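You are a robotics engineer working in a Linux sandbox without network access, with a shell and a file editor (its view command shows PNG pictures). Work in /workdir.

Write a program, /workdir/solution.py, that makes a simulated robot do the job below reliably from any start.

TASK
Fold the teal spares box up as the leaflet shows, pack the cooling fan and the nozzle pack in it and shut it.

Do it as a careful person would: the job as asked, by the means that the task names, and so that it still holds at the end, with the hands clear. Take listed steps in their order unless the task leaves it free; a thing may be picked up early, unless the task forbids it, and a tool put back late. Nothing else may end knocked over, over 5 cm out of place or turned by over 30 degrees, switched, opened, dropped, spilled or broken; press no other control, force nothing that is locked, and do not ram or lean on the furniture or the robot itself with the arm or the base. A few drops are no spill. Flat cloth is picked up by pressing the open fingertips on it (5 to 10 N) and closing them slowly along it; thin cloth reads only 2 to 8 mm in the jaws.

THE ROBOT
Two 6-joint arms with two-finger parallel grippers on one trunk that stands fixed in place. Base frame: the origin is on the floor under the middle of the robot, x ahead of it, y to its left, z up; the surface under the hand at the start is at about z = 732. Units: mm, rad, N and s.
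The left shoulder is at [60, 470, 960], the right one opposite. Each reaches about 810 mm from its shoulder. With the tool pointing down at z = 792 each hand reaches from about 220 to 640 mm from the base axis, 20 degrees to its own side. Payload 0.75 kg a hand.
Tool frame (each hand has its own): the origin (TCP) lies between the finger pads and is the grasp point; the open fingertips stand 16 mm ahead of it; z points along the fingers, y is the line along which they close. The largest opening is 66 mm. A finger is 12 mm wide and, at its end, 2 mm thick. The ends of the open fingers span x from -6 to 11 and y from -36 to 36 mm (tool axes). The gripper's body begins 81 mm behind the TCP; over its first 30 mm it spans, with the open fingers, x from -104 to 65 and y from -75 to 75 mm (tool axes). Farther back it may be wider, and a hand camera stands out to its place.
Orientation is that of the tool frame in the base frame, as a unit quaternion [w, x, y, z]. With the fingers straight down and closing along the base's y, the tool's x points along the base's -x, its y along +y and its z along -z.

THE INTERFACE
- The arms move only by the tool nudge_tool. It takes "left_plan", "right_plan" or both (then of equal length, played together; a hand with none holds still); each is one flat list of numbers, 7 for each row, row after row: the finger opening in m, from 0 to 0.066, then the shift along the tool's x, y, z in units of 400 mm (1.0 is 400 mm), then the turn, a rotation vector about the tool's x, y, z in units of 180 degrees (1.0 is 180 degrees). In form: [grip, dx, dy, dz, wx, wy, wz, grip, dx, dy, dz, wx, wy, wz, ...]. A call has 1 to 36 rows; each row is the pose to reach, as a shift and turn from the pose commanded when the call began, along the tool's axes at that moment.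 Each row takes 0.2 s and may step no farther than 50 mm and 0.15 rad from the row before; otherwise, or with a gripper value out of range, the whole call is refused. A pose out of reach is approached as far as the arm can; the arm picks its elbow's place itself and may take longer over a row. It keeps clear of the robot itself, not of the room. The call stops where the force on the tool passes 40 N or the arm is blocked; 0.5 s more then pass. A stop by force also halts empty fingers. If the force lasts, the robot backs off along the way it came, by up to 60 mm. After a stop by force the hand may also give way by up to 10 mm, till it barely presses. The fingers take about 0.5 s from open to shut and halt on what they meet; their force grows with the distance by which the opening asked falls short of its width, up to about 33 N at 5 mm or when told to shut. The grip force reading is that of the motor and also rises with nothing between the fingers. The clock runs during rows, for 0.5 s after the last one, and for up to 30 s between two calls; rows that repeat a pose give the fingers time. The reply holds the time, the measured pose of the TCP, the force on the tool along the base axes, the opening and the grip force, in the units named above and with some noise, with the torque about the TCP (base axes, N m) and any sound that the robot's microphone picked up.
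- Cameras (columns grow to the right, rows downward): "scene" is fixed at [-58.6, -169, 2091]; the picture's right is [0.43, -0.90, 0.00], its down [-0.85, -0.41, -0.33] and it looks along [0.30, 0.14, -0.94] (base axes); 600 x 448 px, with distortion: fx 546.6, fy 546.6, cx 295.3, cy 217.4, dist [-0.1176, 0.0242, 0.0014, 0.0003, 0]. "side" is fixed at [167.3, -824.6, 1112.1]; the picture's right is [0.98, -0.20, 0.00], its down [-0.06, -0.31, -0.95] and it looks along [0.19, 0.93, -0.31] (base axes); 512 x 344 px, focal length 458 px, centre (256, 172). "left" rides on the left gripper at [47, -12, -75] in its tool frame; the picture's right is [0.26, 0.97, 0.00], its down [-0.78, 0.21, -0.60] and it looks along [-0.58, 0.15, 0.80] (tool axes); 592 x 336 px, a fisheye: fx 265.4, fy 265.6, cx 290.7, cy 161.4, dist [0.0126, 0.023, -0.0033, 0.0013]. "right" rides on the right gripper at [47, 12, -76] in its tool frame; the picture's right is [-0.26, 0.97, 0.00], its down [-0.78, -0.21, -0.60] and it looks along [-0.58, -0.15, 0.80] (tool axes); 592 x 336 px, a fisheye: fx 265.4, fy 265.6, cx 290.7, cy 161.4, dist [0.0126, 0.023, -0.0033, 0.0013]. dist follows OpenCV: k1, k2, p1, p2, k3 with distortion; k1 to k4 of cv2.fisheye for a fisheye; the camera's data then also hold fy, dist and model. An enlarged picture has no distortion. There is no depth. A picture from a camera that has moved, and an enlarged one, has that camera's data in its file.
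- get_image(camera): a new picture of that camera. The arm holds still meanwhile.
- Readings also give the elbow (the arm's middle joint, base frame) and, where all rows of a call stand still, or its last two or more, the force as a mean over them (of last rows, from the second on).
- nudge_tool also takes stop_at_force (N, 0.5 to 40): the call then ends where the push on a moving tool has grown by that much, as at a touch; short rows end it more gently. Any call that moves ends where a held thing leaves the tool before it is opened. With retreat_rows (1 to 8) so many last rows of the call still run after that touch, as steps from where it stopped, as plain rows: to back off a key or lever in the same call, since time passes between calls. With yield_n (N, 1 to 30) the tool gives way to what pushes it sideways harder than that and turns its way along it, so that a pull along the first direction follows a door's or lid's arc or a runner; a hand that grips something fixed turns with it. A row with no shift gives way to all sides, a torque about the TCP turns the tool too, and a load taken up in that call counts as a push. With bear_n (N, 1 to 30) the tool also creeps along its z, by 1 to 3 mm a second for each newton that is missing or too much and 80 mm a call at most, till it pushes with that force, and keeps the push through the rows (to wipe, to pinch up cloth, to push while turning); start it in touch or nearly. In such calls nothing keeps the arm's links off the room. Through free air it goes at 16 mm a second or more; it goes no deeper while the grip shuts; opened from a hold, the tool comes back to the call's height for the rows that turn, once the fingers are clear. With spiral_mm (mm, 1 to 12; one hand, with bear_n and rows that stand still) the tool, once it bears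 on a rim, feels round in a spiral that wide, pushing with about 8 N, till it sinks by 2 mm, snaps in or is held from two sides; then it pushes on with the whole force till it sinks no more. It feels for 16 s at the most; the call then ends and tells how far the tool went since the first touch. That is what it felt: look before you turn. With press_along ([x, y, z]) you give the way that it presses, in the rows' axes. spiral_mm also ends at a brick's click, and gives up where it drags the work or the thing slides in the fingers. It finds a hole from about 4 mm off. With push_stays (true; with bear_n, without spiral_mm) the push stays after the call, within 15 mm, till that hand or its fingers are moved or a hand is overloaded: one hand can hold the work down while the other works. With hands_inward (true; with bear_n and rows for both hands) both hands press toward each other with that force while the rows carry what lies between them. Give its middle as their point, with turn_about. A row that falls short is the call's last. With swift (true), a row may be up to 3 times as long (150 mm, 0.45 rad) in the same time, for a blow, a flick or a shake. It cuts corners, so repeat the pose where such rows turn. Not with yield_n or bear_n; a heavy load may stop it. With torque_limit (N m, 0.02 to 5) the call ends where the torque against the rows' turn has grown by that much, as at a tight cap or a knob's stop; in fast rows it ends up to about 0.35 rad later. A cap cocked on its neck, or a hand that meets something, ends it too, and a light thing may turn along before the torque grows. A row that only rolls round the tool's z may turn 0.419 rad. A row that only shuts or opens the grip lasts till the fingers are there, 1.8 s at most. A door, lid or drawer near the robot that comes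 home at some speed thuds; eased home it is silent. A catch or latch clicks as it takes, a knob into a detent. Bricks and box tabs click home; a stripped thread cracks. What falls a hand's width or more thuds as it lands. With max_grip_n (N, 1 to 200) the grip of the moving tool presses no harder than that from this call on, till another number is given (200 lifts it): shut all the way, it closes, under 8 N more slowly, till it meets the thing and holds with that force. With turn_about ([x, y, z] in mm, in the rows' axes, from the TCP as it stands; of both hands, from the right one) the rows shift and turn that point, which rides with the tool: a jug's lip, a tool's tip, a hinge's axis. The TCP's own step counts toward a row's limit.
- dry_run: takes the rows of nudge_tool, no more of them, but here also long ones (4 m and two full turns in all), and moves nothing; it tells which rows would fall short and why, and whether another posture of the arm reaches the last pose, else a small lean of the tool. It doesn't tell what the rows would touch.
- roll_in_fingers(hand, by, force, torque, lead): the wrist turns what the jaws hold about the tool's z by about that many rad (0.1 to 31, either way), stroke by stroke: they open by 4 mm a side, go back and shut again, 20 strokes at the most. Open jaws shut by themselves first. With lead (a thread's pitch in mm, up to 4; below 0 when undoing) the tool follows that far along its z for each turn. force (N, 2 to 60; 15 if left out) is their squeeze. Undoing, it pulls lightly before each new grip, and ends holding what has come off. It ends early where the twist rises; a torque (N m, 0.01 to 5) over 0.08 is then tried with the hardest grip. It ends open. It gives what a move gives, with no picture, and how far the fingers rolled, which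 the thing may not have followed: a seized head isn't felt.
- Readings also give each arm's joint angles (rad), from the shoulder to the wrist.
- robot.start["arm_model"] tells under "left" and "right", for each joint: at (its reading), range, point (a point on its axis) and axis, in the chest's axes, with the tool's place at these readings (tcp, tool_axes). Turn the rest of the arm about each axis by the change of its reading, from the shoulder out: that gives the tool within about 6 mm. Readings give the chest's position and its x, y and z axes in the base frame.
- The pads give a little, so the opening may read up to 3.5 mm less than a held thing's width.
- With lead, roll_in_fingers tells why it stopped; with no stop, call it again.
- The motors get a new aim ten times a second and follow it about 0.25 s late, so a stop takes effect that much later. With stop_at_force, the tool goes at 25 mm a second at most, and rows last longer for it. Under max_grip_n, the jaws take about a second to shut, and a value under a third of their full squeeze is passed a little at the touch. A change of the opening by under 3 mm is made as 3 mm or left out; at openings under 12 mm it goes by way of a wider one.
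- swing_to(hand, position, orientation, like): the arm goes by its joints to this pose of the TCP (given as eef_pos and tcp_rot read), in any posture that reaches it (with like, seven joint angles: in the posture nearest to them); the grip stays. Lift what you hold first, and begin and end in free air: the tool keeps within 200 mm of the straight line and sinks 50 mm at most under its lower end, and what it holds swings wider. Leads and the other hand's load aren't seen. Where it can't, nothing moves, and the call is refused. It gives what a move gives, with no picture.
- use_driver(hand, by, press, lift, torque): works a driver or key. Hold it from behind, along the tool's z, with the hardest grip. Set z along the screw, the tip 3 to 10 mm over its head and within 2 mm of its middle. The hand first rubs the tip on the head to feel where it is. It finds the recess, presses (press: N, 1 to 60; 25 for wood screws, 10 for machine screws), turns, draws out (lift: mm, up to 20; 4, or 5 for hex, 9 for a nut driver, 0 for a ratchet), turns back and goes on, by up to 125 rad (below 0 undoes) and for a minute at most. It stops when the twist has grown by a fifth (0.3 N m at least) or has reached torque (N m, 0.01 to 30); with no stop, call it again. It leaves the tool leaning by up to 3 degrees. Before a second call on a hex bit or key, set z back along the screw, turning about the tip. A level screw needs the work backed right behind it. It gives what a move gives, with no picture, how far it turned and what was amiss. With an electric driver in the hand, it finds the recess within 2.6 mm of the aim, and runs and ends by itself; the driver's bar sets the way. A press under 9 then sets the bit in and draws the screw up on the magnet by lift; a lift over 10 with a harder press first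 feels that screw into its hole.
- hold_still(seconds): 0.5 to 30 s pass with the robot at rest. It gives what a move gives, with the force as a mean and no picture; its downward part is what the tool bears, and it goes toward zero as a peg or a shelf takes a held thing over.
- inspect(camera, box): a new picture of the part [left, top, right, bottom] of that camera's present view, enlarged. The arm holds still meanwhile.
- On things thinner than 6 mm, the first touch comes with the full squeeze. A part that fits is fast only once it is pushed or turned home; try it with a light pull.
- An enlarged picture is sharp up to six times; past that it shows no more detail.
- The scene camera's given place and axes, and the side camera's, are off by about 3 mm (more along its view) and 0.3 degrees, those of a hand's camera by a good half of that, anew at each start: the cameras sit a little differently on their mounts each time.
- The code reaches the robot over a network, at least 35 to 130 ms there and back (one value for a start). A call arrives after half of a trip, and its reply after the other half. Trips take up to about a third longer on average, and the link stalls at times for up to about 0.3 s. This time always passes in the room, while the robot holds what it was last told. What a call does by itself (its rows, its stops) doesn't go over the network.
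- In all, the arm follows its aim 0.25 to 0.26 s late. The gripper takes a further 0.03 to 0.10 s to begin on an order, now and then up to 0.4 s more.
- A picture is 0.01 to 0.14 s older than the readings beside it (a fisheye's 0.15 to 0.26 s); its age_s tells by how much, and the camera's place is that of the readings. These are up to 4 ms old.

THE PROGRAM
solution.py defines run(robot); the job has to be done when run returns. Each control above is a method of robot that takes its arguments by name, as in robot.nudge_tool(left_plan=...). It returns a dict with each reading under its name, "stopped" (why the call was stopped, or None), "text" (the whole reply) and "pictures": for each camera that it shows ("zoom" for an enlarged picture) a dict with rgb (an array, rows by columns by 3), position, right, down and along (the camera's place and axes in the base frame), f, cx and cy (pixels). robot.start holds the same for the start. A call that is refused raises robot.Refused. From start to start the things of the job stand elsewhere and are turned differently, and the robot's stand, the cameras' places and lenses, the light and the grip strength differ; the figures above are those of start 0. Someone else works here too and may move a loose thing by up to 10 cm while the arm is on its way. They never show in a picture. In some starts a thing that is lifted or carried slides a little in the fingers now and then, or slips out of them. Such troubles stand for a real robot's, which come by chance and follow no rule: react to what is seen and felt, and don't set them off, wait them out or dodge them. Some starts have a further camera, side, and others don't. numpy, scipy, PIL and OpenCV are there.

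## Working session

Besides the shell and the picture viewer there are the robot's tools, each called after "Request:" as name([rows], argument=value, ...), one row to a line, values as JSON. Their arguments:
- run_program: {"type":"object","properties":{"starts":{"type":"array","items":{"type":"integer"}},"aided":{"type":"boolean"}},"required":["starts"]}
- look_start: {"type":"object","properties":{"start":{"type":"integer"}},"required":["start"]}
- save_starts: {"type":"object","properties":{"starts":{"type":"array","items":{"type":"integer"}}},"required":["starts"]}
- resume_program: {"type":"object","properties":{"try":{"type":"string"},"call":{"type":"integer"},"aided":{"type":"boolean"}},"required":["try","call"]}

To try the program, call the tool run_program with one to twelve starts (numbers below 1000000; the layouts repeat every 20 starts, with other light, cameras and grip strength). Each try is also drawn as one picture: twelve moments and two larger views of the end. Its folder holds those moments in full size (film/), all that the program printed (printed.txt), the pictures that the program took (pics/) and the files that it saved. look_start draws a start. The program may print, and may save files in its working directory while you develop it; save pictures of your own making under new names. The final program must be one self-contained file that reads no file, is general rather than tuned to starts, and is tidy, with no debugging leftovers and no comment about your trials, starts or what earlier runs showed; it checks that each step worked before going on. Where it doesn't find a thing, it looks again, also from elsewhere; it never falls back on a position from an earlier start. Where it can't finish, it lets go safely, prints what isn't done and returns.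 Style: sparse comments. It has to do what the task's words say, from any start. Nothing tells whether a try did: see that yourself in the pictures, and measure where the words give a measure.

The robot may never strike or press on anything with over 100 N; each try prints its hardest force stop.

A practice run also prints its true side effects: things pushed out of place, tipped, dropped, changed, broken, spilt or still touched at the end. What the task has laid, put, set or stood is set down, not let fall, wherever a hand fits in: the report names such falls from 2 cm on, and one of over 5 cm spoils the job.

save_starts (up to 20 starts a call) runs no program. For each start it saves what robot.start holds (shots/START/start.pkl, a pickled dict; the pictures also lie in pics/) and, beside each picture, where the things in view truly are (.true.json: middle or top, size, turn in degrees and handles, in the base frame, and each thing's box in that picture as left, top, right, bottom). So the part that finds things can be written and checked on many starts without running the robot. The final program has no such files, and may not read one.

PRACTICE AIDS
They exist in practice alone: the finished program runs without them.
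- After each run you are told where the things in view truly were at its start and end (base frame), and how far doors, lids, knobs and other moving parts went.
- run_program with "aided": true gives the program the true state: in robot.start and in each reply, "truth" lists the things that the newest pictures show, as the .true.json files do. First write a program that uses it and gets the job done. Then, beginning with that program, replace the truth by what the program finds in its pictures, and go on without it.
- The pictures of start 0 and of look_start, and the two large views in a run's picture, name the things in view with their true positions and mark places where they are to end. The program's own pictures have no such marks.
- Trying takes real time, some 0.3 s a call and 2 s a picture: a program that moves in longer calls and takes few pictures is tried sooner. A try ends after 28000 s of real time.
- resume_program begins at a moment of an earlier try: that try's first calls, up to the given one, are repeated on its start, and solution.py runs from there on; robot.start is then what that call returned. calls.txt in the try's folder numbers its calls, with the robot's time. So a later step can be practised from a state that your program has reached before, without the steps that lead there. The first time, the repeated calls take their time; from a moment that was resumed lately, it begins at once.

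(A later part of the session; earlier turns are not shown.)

```bash
cd /workdir && cat h.sh lg.sh fin/live.py fin/ed.py fin/build.sh; cat /tmp/cm.py; cat /tmp/geo.py; cat fin/dryrun.py; ls; ls fin
```

```text
#!/bin/sh
# h.sh first last [resume] [strict]
R=None; [ -n "$3" ] && [ "$3" != "-" ] && R="'$3'"
cat > /workdir/solution.py <<EOF
import sys; sys.path.insert(0,'/workdir/fin')
from live import *
def run(robot):
    LiveJob(robot).play($1,$2,resume=$R,strict=${4:-2})
EOF
/workdir/fin/build.sh
#!/bin/sh
# lg.sh run [from step] [to step]: full log between steps;   lg.sh run s : summary only
f=$(ls -d /workdir/runs/$1*)/log.txt
if [ "$2" = s ]; then grep -E '^(STEP|FAILED|RETRY|GAVE|CAL|CARRY|   NOTE)|ERR.*\{.+\}$' $f | cut -c1-190; else awk -v a=${2:-0} -v b=${3:-99} '/^STEP/{k=$2} k>=a&&k<=b' $f; fi
import sys,pickle,time,os; sys.path[:0]=['/workdir/fin','/workdir/src']
import numpy as np, prog as P
from prog import Z,TABLE,norm
from boxm import truth_state
from chk import where
from PIL import Image
LOG=open('log.txt','w')
def log(*a): print(*a,file=LOG,flush=True)
def true_box(truth,mirror,last):
    pose,ang=truth_state(truth)
    sw={'r':'near','l':'far'} if mirror>0 else {'l':'near','r':'far'}
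    N={'front':'front wall','top':'wall top','inner':'inner wall','back':'back wall','lid':'lid','flap':'flap'}; S={'side':'side','bear':'back ear','fear':'front ear','wing':'wing'}
    A={N.get(k) or f'{sw[k[0]]} {S[k[1:]]}':v for k,v in ang.items()}
    b=(last if last is not None else P.Box(np.zeros(17),mirror)).bent(A)
    if pose is not None: b=b.moved([pose[0],mirror*pose[1],pose[2]%360 if mirror>0 else P.wrap(-pose[2])+180])
    return b
SH={n:''.join(w[0] for w in n.split()) if ' ' in n else n for n in P.NAMES}
class LiveRig(P.Rig):
    n=0; truth=None; job=None; told=None; tb=None
    def call(s,control,**kw):
        rep=super().call(control,**kw); s.n+=1; s.rep=rep; s.truth=rep.get('truth',s.truth)
        note=[l for l in rep['text'].split('\n') if l.startswith(('stopped','heard')) or 'out of reach' in l]
        if note: log('   NOTE',s.n,where(),note)
        j=s.job
        if s.truth and j.box is not None: s.tb=true_box(s.truth,j.box.mirror,s.tb)
        if control=='nudge_tool': s.force={a:np.array(rep[a.name+'_force']) for a in s.arms}
        return rep
    def move(s,paths,**kw):
        try: super().move(paths,**kw)
        finally:
            j=s.job
            if j.box is not None and hasattr(s,'force'):
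                L=j.box.frame.axes.T; i=lambda v:str(np.round(v).astype(int).tolist()).replace(' ',''); o=''
                if s.tb is not None:
                    old=s.told if s.told is not None else s.tb; ch={SH[n]:round(s.tb[n]) for n in P.NAMES[1:] if abs(s.tb[n]-old[n])>1.5}
                    tilt={t['name']:t for t in s.truth}.get('teal spares box',{}).get('tilt')
                    s.told=old.bent({n:s.tb[n] for n in P.NAMES[1:] if SH[n] in ch}); o=f'{s.tb.place} {tilt or ""} '+' '.join(f'{k}={v}' for k,v in ch.items())
                e=lambda a:P.Frame(*a.tool(a.q)).at(a.goal.point)-a.goal.p
                log('  ',s.n,where().split('/')[-1],o,*[f"{'F' if a is j.front_arm else 'B'}{'*' if a in paths else ''} e{i(L@e(a))} f{i(L@s.force[a])} w{a.width:.0f}" for a in (j.front_arm,j.lid_arm) if j.parked.get(a) is not a.order])
class LiveJob(P.Job):
    keep=True
    def __init__(s,robot):
        robot.start.setdefault('pictures',{}).setdefault('scene',None)
        P.Rig,old=LiveRig,P.Rig; super().__init__(robot); P.Rig=old; s.rig.job=s; s.rig.truth=robot.start.get('truth'); s.t0=time.time()
        shot=P.Shot; job=s
        class Shot(shot):
            def __init__(x,rig,arm):
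                super().__init__(rig,arm); job.dump('h',dict(picture=x.picture,arm=arm.name,reading=x.reading,width=x.width,offsets=arm.offsets,mount=arm.mount))
        P.Shot=Shot
    def dump(s,kind,d):
        if s.keep: pickle.dump(dict(d,truth=s.rig.truth,tb=s.rig.tb,box=s.box,where=where(),loose=set(s.loose),unknown=getattr(s,'unknown',())),open(f'{kind}{s.rig.n:03d}.pkl','wb'))
    def overview(s,*a):
        v=super().overview(*a); s.dump('s',dict(picture=v.picture,correction=s.correction,solids=[x for a in s.rig.arms for x in a.solids()])); return v
    def refine(s,*a):
        r=super().refine(*a); s.support=r[0]; return r
    def look(s,*unknown):
        s.unknown=unknown; t=time.process_time(); r=super().look(*unknown); tb=s.rig.tb; s.unknown=()
        log('LOOK',s.rig.n,where(),s.box.place,f'sup {s.support:.2f} moved {r:.1f} cpu {time.process_time()-t:.1f}',{SH[n]:round(s.box[n]) for n in unknown},
            *(('ERR',s.box.place-tb.place,{SH[n]:round(s.box[n]-tb[n]) for n in P.NAMES[1:] if abs(s.box[n]-tb[n])>2.5}) if tb is not None else ()))
        return r
    def calibrate(s):
        super().calibrate()
        for a in s.rig.arms: log('CAL',a.name,a.offsets,a.mount)
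    def carry(s,thing,*a):
        T={t['name']:t for t in s.rig.truth or []}.get(thing.name); log('CARRY',thing.name,thing.place,thing.heading,T and (T['centre'],T['yaw']),'to',a[0]); super().carry(thing,*a)
    def state(s):
        return dict(n=s.rig.n,arms=[a.__dict__ for a in s.rig.arms],clicks=s.rig.clicks,tb=s.rig.tb,things=[(t.place,t.heading) for t in s.things],
                    job={k:getattr(s,k) for k in ('scene','correction','box','loose','table')},parked=[s.parked.get(a) is a.order for a in s.rig.arms])
    def load(s,path):
        d=pickle.load(open('/workdir/runs/'+path+'.st','rb')); s.rig.n=d['n']; s.rig.clicks=d['clicks']; s.rig.tb=d['tb']; s.__dict__.update(d['job'])
        for a,x,p in zip(s.rig.arms,d['arms'],d['parked']):
            a.__dict__.update(x)
            if p: s.parked[a]=a.order
        for t,(p,h) in zip(s.things,d['things']): t.place,t.heading=p,h
        s.front_arm,s.lid_arm=s.rig.arms[::s.box.mirror]
    def play(s,first=0,last=99,resume=None,strict=False):
        steps=s.steps(); k=first
        try:
            if resume: s.load(f'{resume}/st{first}')
            else: s.prepare()
            for k in range(first,min(last+1,len(steps))):
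                pickle.dump(s.state(),open(f'st{k}.st','wb')); log('STEP',k,steps[k][0],'call',s.rig.n,'real',round(time.time()-s.t0))
                name,action,ranges=steps[k]
                def act(attempt):
                    if attempt: log('RETRY',k,attempt)
                    if attempt>=(strict or 9): raise P.GaveUp('strict')
                    try: action(attempt)
                    except P.Failed as f: log('FAILED',f); raise
                s.carry_out(name,act,ranges)
            pickle.dump(s.state(),open(f'st{k+1}.st','wb')); log('STEP',k+1,'end call',s.rig.n); print('done up to',k,'real',round(time.time()-s.t0))
        except (P.Failed,P.GaveUp) as e: print('GAVE UP at',k,e); log('GAVE UP',e)
def sub(path,*pairs):
    s=open('/workdir/fin/'+path).read()
    for a,b in zip(pairs[::2],pairs[1::2]):
        assert s.count(a)==1,(s.count(a),a)
        s=s.replace(a,b)
    open('/workdir/fin/'+path,'w').write(s)
#!/bin/sh
cd /workdir/fin && cat p1.py p2.py p3.py p4.py > prog.py && python3 -c "import prog"
import sys,pickle,glob; sys.path[:0]=['/workdir/fin','/workdir/src']
import numpy as np, prog as P, cv2
from prog import unit,Frame,EYE,View
from PIL import Image
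from scipy.optimize import least_squares
np.set_printoptions(precision=1,suppress=True,linewidth=200)
def mkarm(name):
    arm=P.Arm.__new__(P.Arm); arm.name=name; arm.sign=-1 if arm.name=='left' else 1; arm.shoulder=np.array([60.0,-470*arm.sign,960]); arm.offsets,arm.mount=np.zeros((2,6)); return arm
def mk(d,arm=None):
    if arm is None: arm=mkarm(d['arm']); arm.offsets=d['offsets']; arm.mount=d['mount']
    s=P.Shot.__new__(P.Shot); s.picture=d['picture']; s.arm=arm; s.reading=d['reading']; s.width=d['width']; return s
def corners(pics,hand,width):
    v=View(pics[0],Frame((0,0,0),EYE)); grey=np.log(np.max([p['rgb'] for p in pics],(0,3))+10.).astype(np.float32); out=[]
    for sy in (-1,1):
        c,a,b=v.project(hand.at([(8,sy*width/2,16),(3,sy*width/2,16),(9.5,sy*(width/2+2),11)]))
        x,y=c.round().astype(int)-22; w=grey[y:y+45,x:x+45]; lo=np.percentile(w,5); w=np.clip(w,lo,lo+0.9)
        pts=np.argwhere(w<lo+0.45)[:,::-1]; best=pts[(pts@(unit(c-a)+unit(c-b))).argmax()]
        out.append(cv2.cornerSubPix(w,np.float32([[best]]),(5,5),(1,1),(3,30,0.01))[0,0]+(x,y))
    return v,np.array(out)
if __name__=='__main__':
  A={'left':[],'right':[]}
  for st in range(20):
    r=pickle.load(open(f'/workdir/shots/{st}/start.pkl','rb'))
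    for name in A:
        arm=mkarm(name); arm.read(r); hand=Frame(arm.read_p,arm.read_R)
        try: v,c=corners([r['pictures'][name]],hand,arm.width)
        except Exception as e: continue
        P3=[least_squares(lambda x:v.project(hand.at([*x,16]))-c[k],(8,33*(2*k-1))).x for k in (0,1)]
        A[name].append(np.r_[P3[0],P3[1]])
  for n in A: a=np.array(A[n]); print(n,len(a),np.median(a,0),a.std(0),'dx',np.median(a[:,0]-a[:,2]),'dy',np.median(a[:,3]-a[:,1]),1.5*np.median(abs(a[:,3]-a[:,1]-np.median(a[:,3]-a[:,1])))); print(a.T)
  for run in ['052_start0','052_start2','052_start10','052_start14','044_start6']:
    fs=sorted(glob.glob(f'/workdir/runs/{run}/h0[0-3]*.pkl'))[:12]; D=[pickle.load(open(f,'rb')) for f in fs]
    for name in A:
        S=[mk(d) for d in D if d['arm']==name]; hand=Frame(*S[0].reading[1:]); v,c=corners([s.picture for s in S],hand,66)
        C=P.block((8,),(-33,33),(16,)); f=least_squares(lambda m:(v.project(hand.at(C-m))-c).ravel(),(0,0,0))
        print(run,name,f.x,f.fun,[l.strip() for l in open(f'/workdir/runs/{run}/log.txt') if l.startswith('CAL '+name)])
from cm import *
from prog import *
from scipy.optimize import nnls
def dist(A,B):
    D=(A[:,None]-B[None]).reshape(-1,3); w,_=nnls(np.r_[D.T,1e4*np.ones((1,len(D)))],[0,0,0,1e4]); return norm(w@D)
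def solids(arm,pose):
    arm.read_q=arm.solve(pose); arm.width=pose.grip; return arm.solids()
def gap(a,pa,b,pb):
    A,B=solids(a,pa),solids(b,pb); return min(dist(x,y) for x in A[:7] for y in B[:7])
if __name__=='__main__':
  F,B=mkarm('left'),mkarm('right')
  for place in [(412,22,169),(405,0,169),(405,-10,172)]:
    box=Box(np.r_[place,np.zeros(14)],1); face=box.frame.sub((8,-73.1,1.5),Rz(90)); res=[]
    for cu,cz,cp in [(28,22,54),(36,26,52),(44,32,50)]:
        clamp=face.pose((0,8-cu,cz),aim(90,cp),9,point=(5,5,16))
        for u,h,p,r in product((-75,-55,-35),(-90,-105,-120),(53,62,70),(0,-25,25)):
            t=box.frame.pose((u,-65.5,57),aim(h,p,r),0); e=B.ease([t])
            if e>-2: res.append((p,round(gap(F,clamp,B,t)),round(B.spare_reach(t)),(cu,cz,cp),u,h,r))
    for p in (53,62,70):
        for c in [(28,22,54),(44,32,50)]: print(place,sorted([r for r in res if r[0]==p and r[3]==c],key=lambda r:-r[1])[:3])
    t=box.frame.pose((-55,-65.5,57),aim(-95,53),0,point=HEEL); print('now',gap(F,face.pose((0,-20,22),aim(90,54),9,point=(5,5,16)),B,t),B.spare_reach(t))
from chk import *
import json,glob
from boxm import truth_state
def start_truth(k):
    tr={}
    for f in glob.glob(f'/workdir/shots/{k}/pics/*.true.json'):
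        d=json.load(open(f)); d=d if isinstance(d,list) else d.get('things',d)
        for t in d: tr[t['name']]=t
    return tr
class DryRig(P.Rig):
    time=0; calls=0; do_check=True
    def put(s,a,q,pose):
        a.read_q=q; a.read_p,a.read_R=a.tool(q); a.goal,a.goal_q=pose,q; a.order=(a.read_p,a.read_R); a.width=pose.grip
        if pose.grip<1:
            w=where(); a.width=8.5 if ('raise_back' in w or 'lock_front' in w) and a is s.job.front_arm else s.job.held if 'carry' in w else 2
            if 'lock_front' in w and a is s.job.front_arm: s.clicks+=2
    def swing(s,a,pose):
        q=a.solve(pose); tr=[(P.Pose(*a.tool(x),pose.grip,point=(0,0,0)),x) for x in np.linspace(a.goal_q,q,16)]
        if s.do_check and s.job.box is not None: check(s,{a:tr},s.job.box)
        s.put(a,q,pose); s.time+=2; s.calls+=1
    def move(s,paths,speed=100,turn=30,hold=1,**kw):
        tr={a:s.trace(a,p) for a,p in s.sample(paths,speed,turn,hold).items()}; s.rows(tr,0)
        if s.do_check: check(s,tr,s.job.box)
        for a,L in tr.items(): s.put(a,L[-1][1],L[-1][0])
        s.time+=len(L)*0.2+0.6; s.calls+=1
    def wait(s,t): s.time+=t
class DryJob(P.Job):
    looks=0
    def __init__(s,k):
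        class R: start=pickle.load(open(f'/workdir/shots/{k}/start.pkl','rb'))
        P.Rig,old=DryRig,P.Rig; super().__init__(R); P.Rig=old; s.rig.job=s; s.tr=tr=start_truth(k); pose,_=truth_state(list(tr.values()))
        m=-1 if abs(P.wrap(pose[2]))<90 else 1; s.b0=P.Box(np.r_[pose[0],m*pose[1],pose[2]%360 if m>0 else P.wrap(-pose[2])+180,np.zeros(14)],m)
        for t in s.things: t.place=np.array([*tr[t.name]['centre'][:2],732.]); t.heading=tr[t.name]['yaw']; t.find=lambda *a:True
    def prepare(s):
        s.clear(); s.box=s.b0; s.front_arm,s.lid_arm=s.rig.arms[::s.box.mirror]
        for a in s.rig.arms: s.survey(a)
    def overview(s,*a): s.looks+=1
    def look(s,*unknown):
        s.looks+=1
        E={'side':82,'ear':95,'wing':92,'flap':56}
        for n in unknown:
            if n.split()[-1] in E: s.expect({n:E[n.split()[-1]]})
            if n=='flap': s.expect({'back wall':32})
        return 0
    def drag(s,goal): super().drag(goal); s.box=s.box.moved(goal)
    def carry(s,thing,*a): s.held=39; print('carry',thing.name,thing.place,a[0]); super().carry(thing,*a)
    def set_aside(s,thing): s.carry(thing,np.array([580,-300*s.box.mirror,732.]),(0,),(85,75,65,55),25)
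class FakeShot:
    def __init__(s,*a): pass
    def view(s): pass
if __name__=='__main__':
    P.Shot=FakeShot
    for k in map(int,sys.argv[1:]):
        j=DryJob(k); print('== start',k,j.b0.place); j.do(); print('time',j.rig.time,'calls',j.rig.calls,'looks',j.looks)
fin
h.sh
lg.sh
mont.py
pics
runs
shots
solution.py
src
start0
v
__pycache__
build.sh
chk.py
dryrun.py
ed.py
live.py
p1.py
p2.py
p3.py
p4.py
prog.py
reachmap.py
t1.py
t2.py
```

```bash
cd /workdir && for r in 052_start10 052_start0 052_start2 052_start14; do echo $r; ./lg.sh $r 2 3 | grep -E 'fold_side|STEP' | grep -v LOOK | cut -c1-150 | awk '/STEP/{n=0} {n++; if (n<=7) print}'; done
```

```text
052_start10
STEP 2 fold up the far side call 53 real 104
   90 fold_side:924 [406.   24.2 161.4]   F e[2,-2,-1] f[-2,3,17] w60 B* e[-1,0,0] f[5,6,1] w66
   91 fold_side:926 [406.   24.2 161.4]   F e[2,-2,-1] f[-3,3,15] w60 B* e[-1,3,-3] f[-1,1,6] w66
   92 fold_side:927 [404.2  24.  160.7]   F e[3,-2,-1] f[3,1,21] w60 B* e[4,5,-1] f[-17,-7,-4] w66
   93 fold_side:928 [403.4  23.6 160.2]  fs=28 F e[4,-1,-1] f[1,-1,20] w60 B* e[2,6,-5] f[-12,-4,0] w66
   94 fold_side:929 [403.4  23.6 160.2]  fs=8 F e[4,-1,-1] f[0,2,18] w60 B* e[1,1,-2] f[5,6,2] w66
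   96 fold_side:931 [403.4  23.6 160.2]   F e[4,-1,-1] f[0,3,16] w60 B* e[0,2,-3] f[5,6,3] w66
STEP 3 fold up the near side call 105 real 185
   110 fold_side:924 [403.   22.  159.9]   F* e[0,-4,0] f[4,0,2] w66 B e[1,5,-2] f[1,-3,12] w60
   111 fold_side:926 [403.   21.9 159.9]   F* e[1,-2,-2] f[4,-2,6] w66 B e[1,5,-2] f[0,-3,13] w60
   112 fold_side:927 [404.8  20.7 159.7]   F* e[-4,-2,-2] f[11,-3,5] w66 B e[-1,6,-2] f[-1,-1,15] w60
   113 fold_side:928 [407.1  19.  159.2]   F* e[-16,-7,-2] f[4,-3,2] w66 B e[-4,7,-2] f[-1,0,15] w59
   114 fold_side:929 [407.1  19.  159.2]   F* e[0,0,1] f[-3,2,-3] w66 B e[-4,7,-2] f[-2,-2,15] w59
   116 fold_side:931 [407.1  19.  159.2]   F* e[0,-1,-2] f[4,-4,5] w66 B e[-4,7,-2] f[-2,-2,14] w59
052_start0
STEP 2 fold up the far side call 53 real 101
   92 fold_side:924 [410.3  18.6 161.9]   F e[0,-2,1] f[-4,5,16] w60 B* e[0,1,-1] f[5,5,1] w66
   93 fold_side:926 [410.2  18.7 161.8]   F e[1,-2,0] f[-5,5,15] w60 B* e[1,2,0] f[1,3,6] w66
   94 fold_side:927 [408.7  18.9 161.2]   F e[2,-3,0] f[0,2,20] w60 B* e[4,3,-1] f[-15,-5,-2] w66
   95 fold_side:928 [407.4  18.5 160.6]  fs=26 F e[3,-2,1] f[0,0,21] w60 B* e[1,6,-5] f[-13,-3,-1] w66
   96 fold_side:929 [407.5  18.5 160.6]  fs=7 F e[3,-2,1] f[-2,3,19] w60 B* e[-1,1,0] f[5,5,1] w66
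   98 fold_side:931 [407.5  18.5 160.6]   F e[3,-2,0] f[-2,4,18] w60 B* e[-1,1,0] f[1,2,3] w66
STEP 3 fold up the near side call 107 real 186
   112 fold_side:924 [407.2  17.9 160.3]   F* e[1,0,-2] f[3,-2,2] w66 B e[1,4,0] f[-3,-6,16] w60
   113 fold_side:926 [407.2  17.7 160.3]   F* e[0,-2,0] f[7,-6,11] w66 B e[1,4,0] f[-2,-7,15] w60
   114 fold_side:927 [409.6  15.6 160.2]   F* e[-3,-1,-1] f[18,-5,11] w66 B e[-3,5,-1] f[-2,-1,17] w60
   115 fold_side:928 [412.7  13.6 159.6]  ns=23 F* e[-2,-1,-7] f[13,-2,2] w66 B e[-4,6,0] f[-4,-1,17] w59
   116 fold_side:929 [413.   13.2 159.4]  ns=6 F* e[0,0,1] f[-4,2,-2] w66 B e[-6,6,0] f[-3,0,18] w59
   118 fold_side:931 [413.   13.2 159.4]   F* e[1,-1,0] f[7,-5,9] w66 B e[-6,6,0] f[-3,-3,17] w59
052_start2
STEP 2 fold up the far side call 53 real 103
   80 fold_side:924 [410.6  25.8 160.8]   F e[2,-3,0] f[-4,1,17] w60 B* e[1,1,1] f[5,5,0] w66
   81 fold_side:926 [410.6  25.9 160.8]   F e[2,-3,0] f[-4,2,16] w60 B* e[2,2,-1] f[3,5,6] w66
   82 fold_side:927 [408.9  25.6 160.2]   F e[3,-2,0] f[1,0,21] w60 B* e[3,3,-1] f[-15,-4,-3] w66
   83 fold_side:928 [406.6  24.7 159. ]  fs=22 F e[4,-1,1] f[1,-2,22] w60 B* e[0,7,-10] f[-14,-5,-3] w66
   84 fold_side:929 [406.6  24.6 159. ]  fs=4 F e[4,-1,1] f[-1,1,21] w60 B* e[-2,0,1] f[4,6,2] w66
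   86 fold_side:931 [406.6  24.6 159. ]   F e[4,-1,1] f[-1,1,18] w60 B* e[1,2,-1] f[3,5,4] w66
STEP 3 fold up the near side call 95 real 169
   100 fold_side:924 [406.2  22.8 158.6]   F* e[-1,-4,-2] f[5,-1,2] w66 B e[1,4,-2] f[-1,-6,15] w60
   101 fold_side:926 [406.   22.7 158.7]   F* e[3,-1,-3] f[3,-1,2] w66 B e[1,4,-2] f[-1,-6,14] w60
   102 fold_side:927 [409.1  19.8 158.5]   F* e[-4,-2,-4] f[16,-3,6] w66 B e[-3,5,-2] f[-5,-4,16] w60
   103 fold_side:928 [409.7  19.4 158.3]  ns=31 F* e[-3,-1,-5] f[14,-1,3] w66 B e[-4,6,-2] f[-5,-5,16] w60
   104 fold_side:929 [409.7  19.2 158.3]  ns=10 F* e[0,2,1] f[-5,1,-2] w66 B e[-4,6,-2] f[-5,-4,16] w60
   106 fold_side:931 [409.7  19.2 158.3]   F* e[3,-1,-5] f[3,-1,2] w66 B e[-4,5,-1] f[-3,-5,15] w60
052_start14
STEP 2 fold up the far side call 40 real 84
   77 fold_side:924 [408.6  16.7 161.4]   F e[2,-2,-2] f[0,5,15] w60 B* e[3,1,-3] f[4,5,1] w66
   78 fold_side:926 [408.4  16.9 161.3]   F e[2,-2,-2] f[0,4,14] w60 B* e[1,3,0] f[6,9,11] w65
   79 fold_side:927 [408.1  17.  161.3]   F e[2,-2,-2] f[2,2,19] w60 B* e[1,2,1] f[-12,-2,-2] w66
   80 fold_side:928 [405.7  16.8 160. ]  fs=27 F e[3,-1,-1] f[3,1,20] w60 B* e[0,6,-4] f[-14,-3,-2] w66
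   81 fold_side:929 [405.7  16.8 160.1]  fs=7 F e[3,-1,-1] f[1,2,17] w60 B* e[0,0,2] f[4,5,1] w66
   83 fold_side:931 [405.7  16.9 160.1]   F e[4,-1,-1] f[0,2,17] w60 B* e[1,2,1] f[4,7,8] w66
STEP 3 fold up the near side call 92 real 163
   97 fold_side:924 [406.1  15.8 159.5]   F* e[0,-2,-2] f[3,-1,1] w66 B e[0,3,1] f[-2,-7,16] w60
   98 fold_side:926 [406.   15.8 159.5]   F* e[2,-2,-5] f[3,-1,2] w66 B e[1,4,1] f[-1,-7,17] w60
   99 fold_side:927 [409.9  12.4 158.9]   F* e[-5,-2,-3] f[16,-4,6] w66 B e[-4,5,0] f[-3,-3,18] w60
   100 fold_side:928 [411.8  10.9 158.7]  ns=28 F* e[-4,-2,-6] f[15,-4,3] w66 B e[-6,7,0] f[-5,-3,19] w59
   101 fold_side:929 [411.9  10.8 158.7]  ns=8 F* e[1,-1,3] f[-4,1,-3] w66 B e[-6,6,1] f[-3,-3,18] w59
   103 fold_side:931 [411.9  10.8 158.6]   F* e[0,1,-2] f[0,-1,1] w66 B e[-6,6,1] f[-4,-4,18] w59
```

```bash
cd /workdir && grep -n "STEP" runs/052_start14/log.txt runs/052_start0/log.txt | cut -c1-110; cat fin/chk.py
```

```text
runs/052_start14/log.txt:20:STEP 0 make room for the blank beside the cooling fan call 36 real 77
runs/052_start14/log.txt:22:STEP 1 make room for the blank beside the nozzle pack call 38 real 80
runs/052_start14/log.txt:24:STEP 2 fold up the far side call 40 real 84
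runs/052_start14/log.txt:66:STEP 3 fold up the near side call 92 real 163
runs/052_start14/log.txt:84:STEP 4 fold in the far front ear call 112 real 200
runs/052_start14/log.txt:105:STEP 5 fold in the near front ear call 137 real 246
runs/052_start14/log.txt:118:STEP 6 fold in the far back ear call 152 real 275
runs/052_start14/log.txt:131:STEP 7 fold in the near back ear call 167 real 305
runs/052_start14/log.txt:144:STEP 8 raise the front wall call 182 real 335
runs/052_start14/log.txt:159:STEP 9 lock the inner wall call 199 real 371
runs/052_start0/log.txt:20:STEP 0 make room for the blank beside the cooling fan call 36 real 74
runs/052_start0/log.txt:32:STEP 1 make room for the blank beside the nozzle pack call 51 real 97
runs/052_start0/log.txt:34:STEP 2 fold up the far side call 53 real 101
runs/052_start0/log.txt:76:STEP 3 fold up the near side call 107 real 186
runs/052_start0/log.txt:94:STEP 4 fold in the far front ear call 127 real 224
runs/052_start0/log.txt:115:STEP 5 fold in the near front ear call 152 real 267
runs/052_start0/log.txt:128:STEP 6 fold in the far back ear call 167 real 295
runs/052_start0/log.txt:141:STEP 7 fold in the near back ear call 182 real 328
runs/052_start0/log.txt:162:STEP 8 raise the front wall call 207 real 373
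runs/052_start0/log.txt:177:STEP 9 lock the inner wall call 224 real 410
runs/052_start0/log.txt:228:STEP 10 raise the back wall call 275 real 502
runs/052_start0/log.txt:290:STEP 11 fold the near wing call 351 real 617
runs/052_start0/log.txt:308:STEP 12 fold the far wing call 372 real 665
runs/052_start0/log.txt:326:STEP 13 fold the flap call 393 real 713
runs/052_start0/log.txt:339:STEP 14 pack the cooling fan call 408 real 746
runs/052_start0/log.txt:351:STEP 15 pack the nozzle pack call 422 real 768
runs/052_start0/log.txt:363:STEP 16 shut the lid call 436 real 788
import sys,pickle,traceback; sys.path[:0]=['/workdir/fin','/workdir/src']
import numpy as np, prog as P
from prog import Z,TABLE,norm
from dev import body,gap,_solid
np.set_printoptions(precision=1,suppress=True,linewidth=200)
_c={}
def boxbody(box):
    o={}
    for n,org,R in zip(P.NAMES,box.origins,box.axes):
        if n not in _c: _c[n]=_solid(np.array([(u,v,z) for u,v in P.PANELS[n][2] for z in (-1.5,1.5)],float),8)
        V,E=_c[n]; N=E[:,:3]@R.T; o[n]=(V@R.T+org,np.c_[N,E[:,3]-N@org])
    return o
def where():
    f=[x for x in traceback.extract_stack() if x.filename.endswith('prog.py') and x.name not in ('go','move','call','<dictcomp>','trace')]
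    return '/'.join(f'{x.name}:{x.lineno}' for x in f[-2:])
def check(rig,tr,box,out=print):
    n=len(next(iter(tr.values()))); w={}; bb=boxbody(box) if box is not None else None
    def up(k,v,what=''):
        if v<w.get(k,(1e9,))[0]: w[k]=(v,what)
    for k in sorted({*range(0,n,2),n-1}):
        bd={}
        for a in rig.arms:
            pose,q=tr[a][k][:2] if a in tr else (a.goal,a.goal_q); bd[a.name]=b=body(a.name,np.radians(q),max(pose.grip,0))
            if a not in tr: continue
            up('reach',a.spare_reach(pose),a.name); up('lim',a.joint_room(q),str(q.round())); up('q5',abs(q[4]))
            for nm,(V,E) in b.items():
                up('plate',np.maximum(V[:,0]-178,V[:,2]-833).min(),nm); up('leaf',((595-V[:,0])*0.82+(V[:,2]-732)*0.57).min(),nm)
                if nm[0]!='f': up('table',V[:,2].min()-732,nm)
            if bb: up('box',*gap({m:v for m,v in b.items() if m[0]!='f'},bb))
        up('hands',*gap(bd['left'],bd['right']))
    lim=dict(reach=12,lim=5,q5=12,plate=18,leaf=10,table=15,hands=15,box=6)
    bad={k:f'{v[0]:.0f} {v[1]}' for k,v in w.items() if v[0]<lim[k]}
    if bad: out('TIGHT',where(),bad)
```

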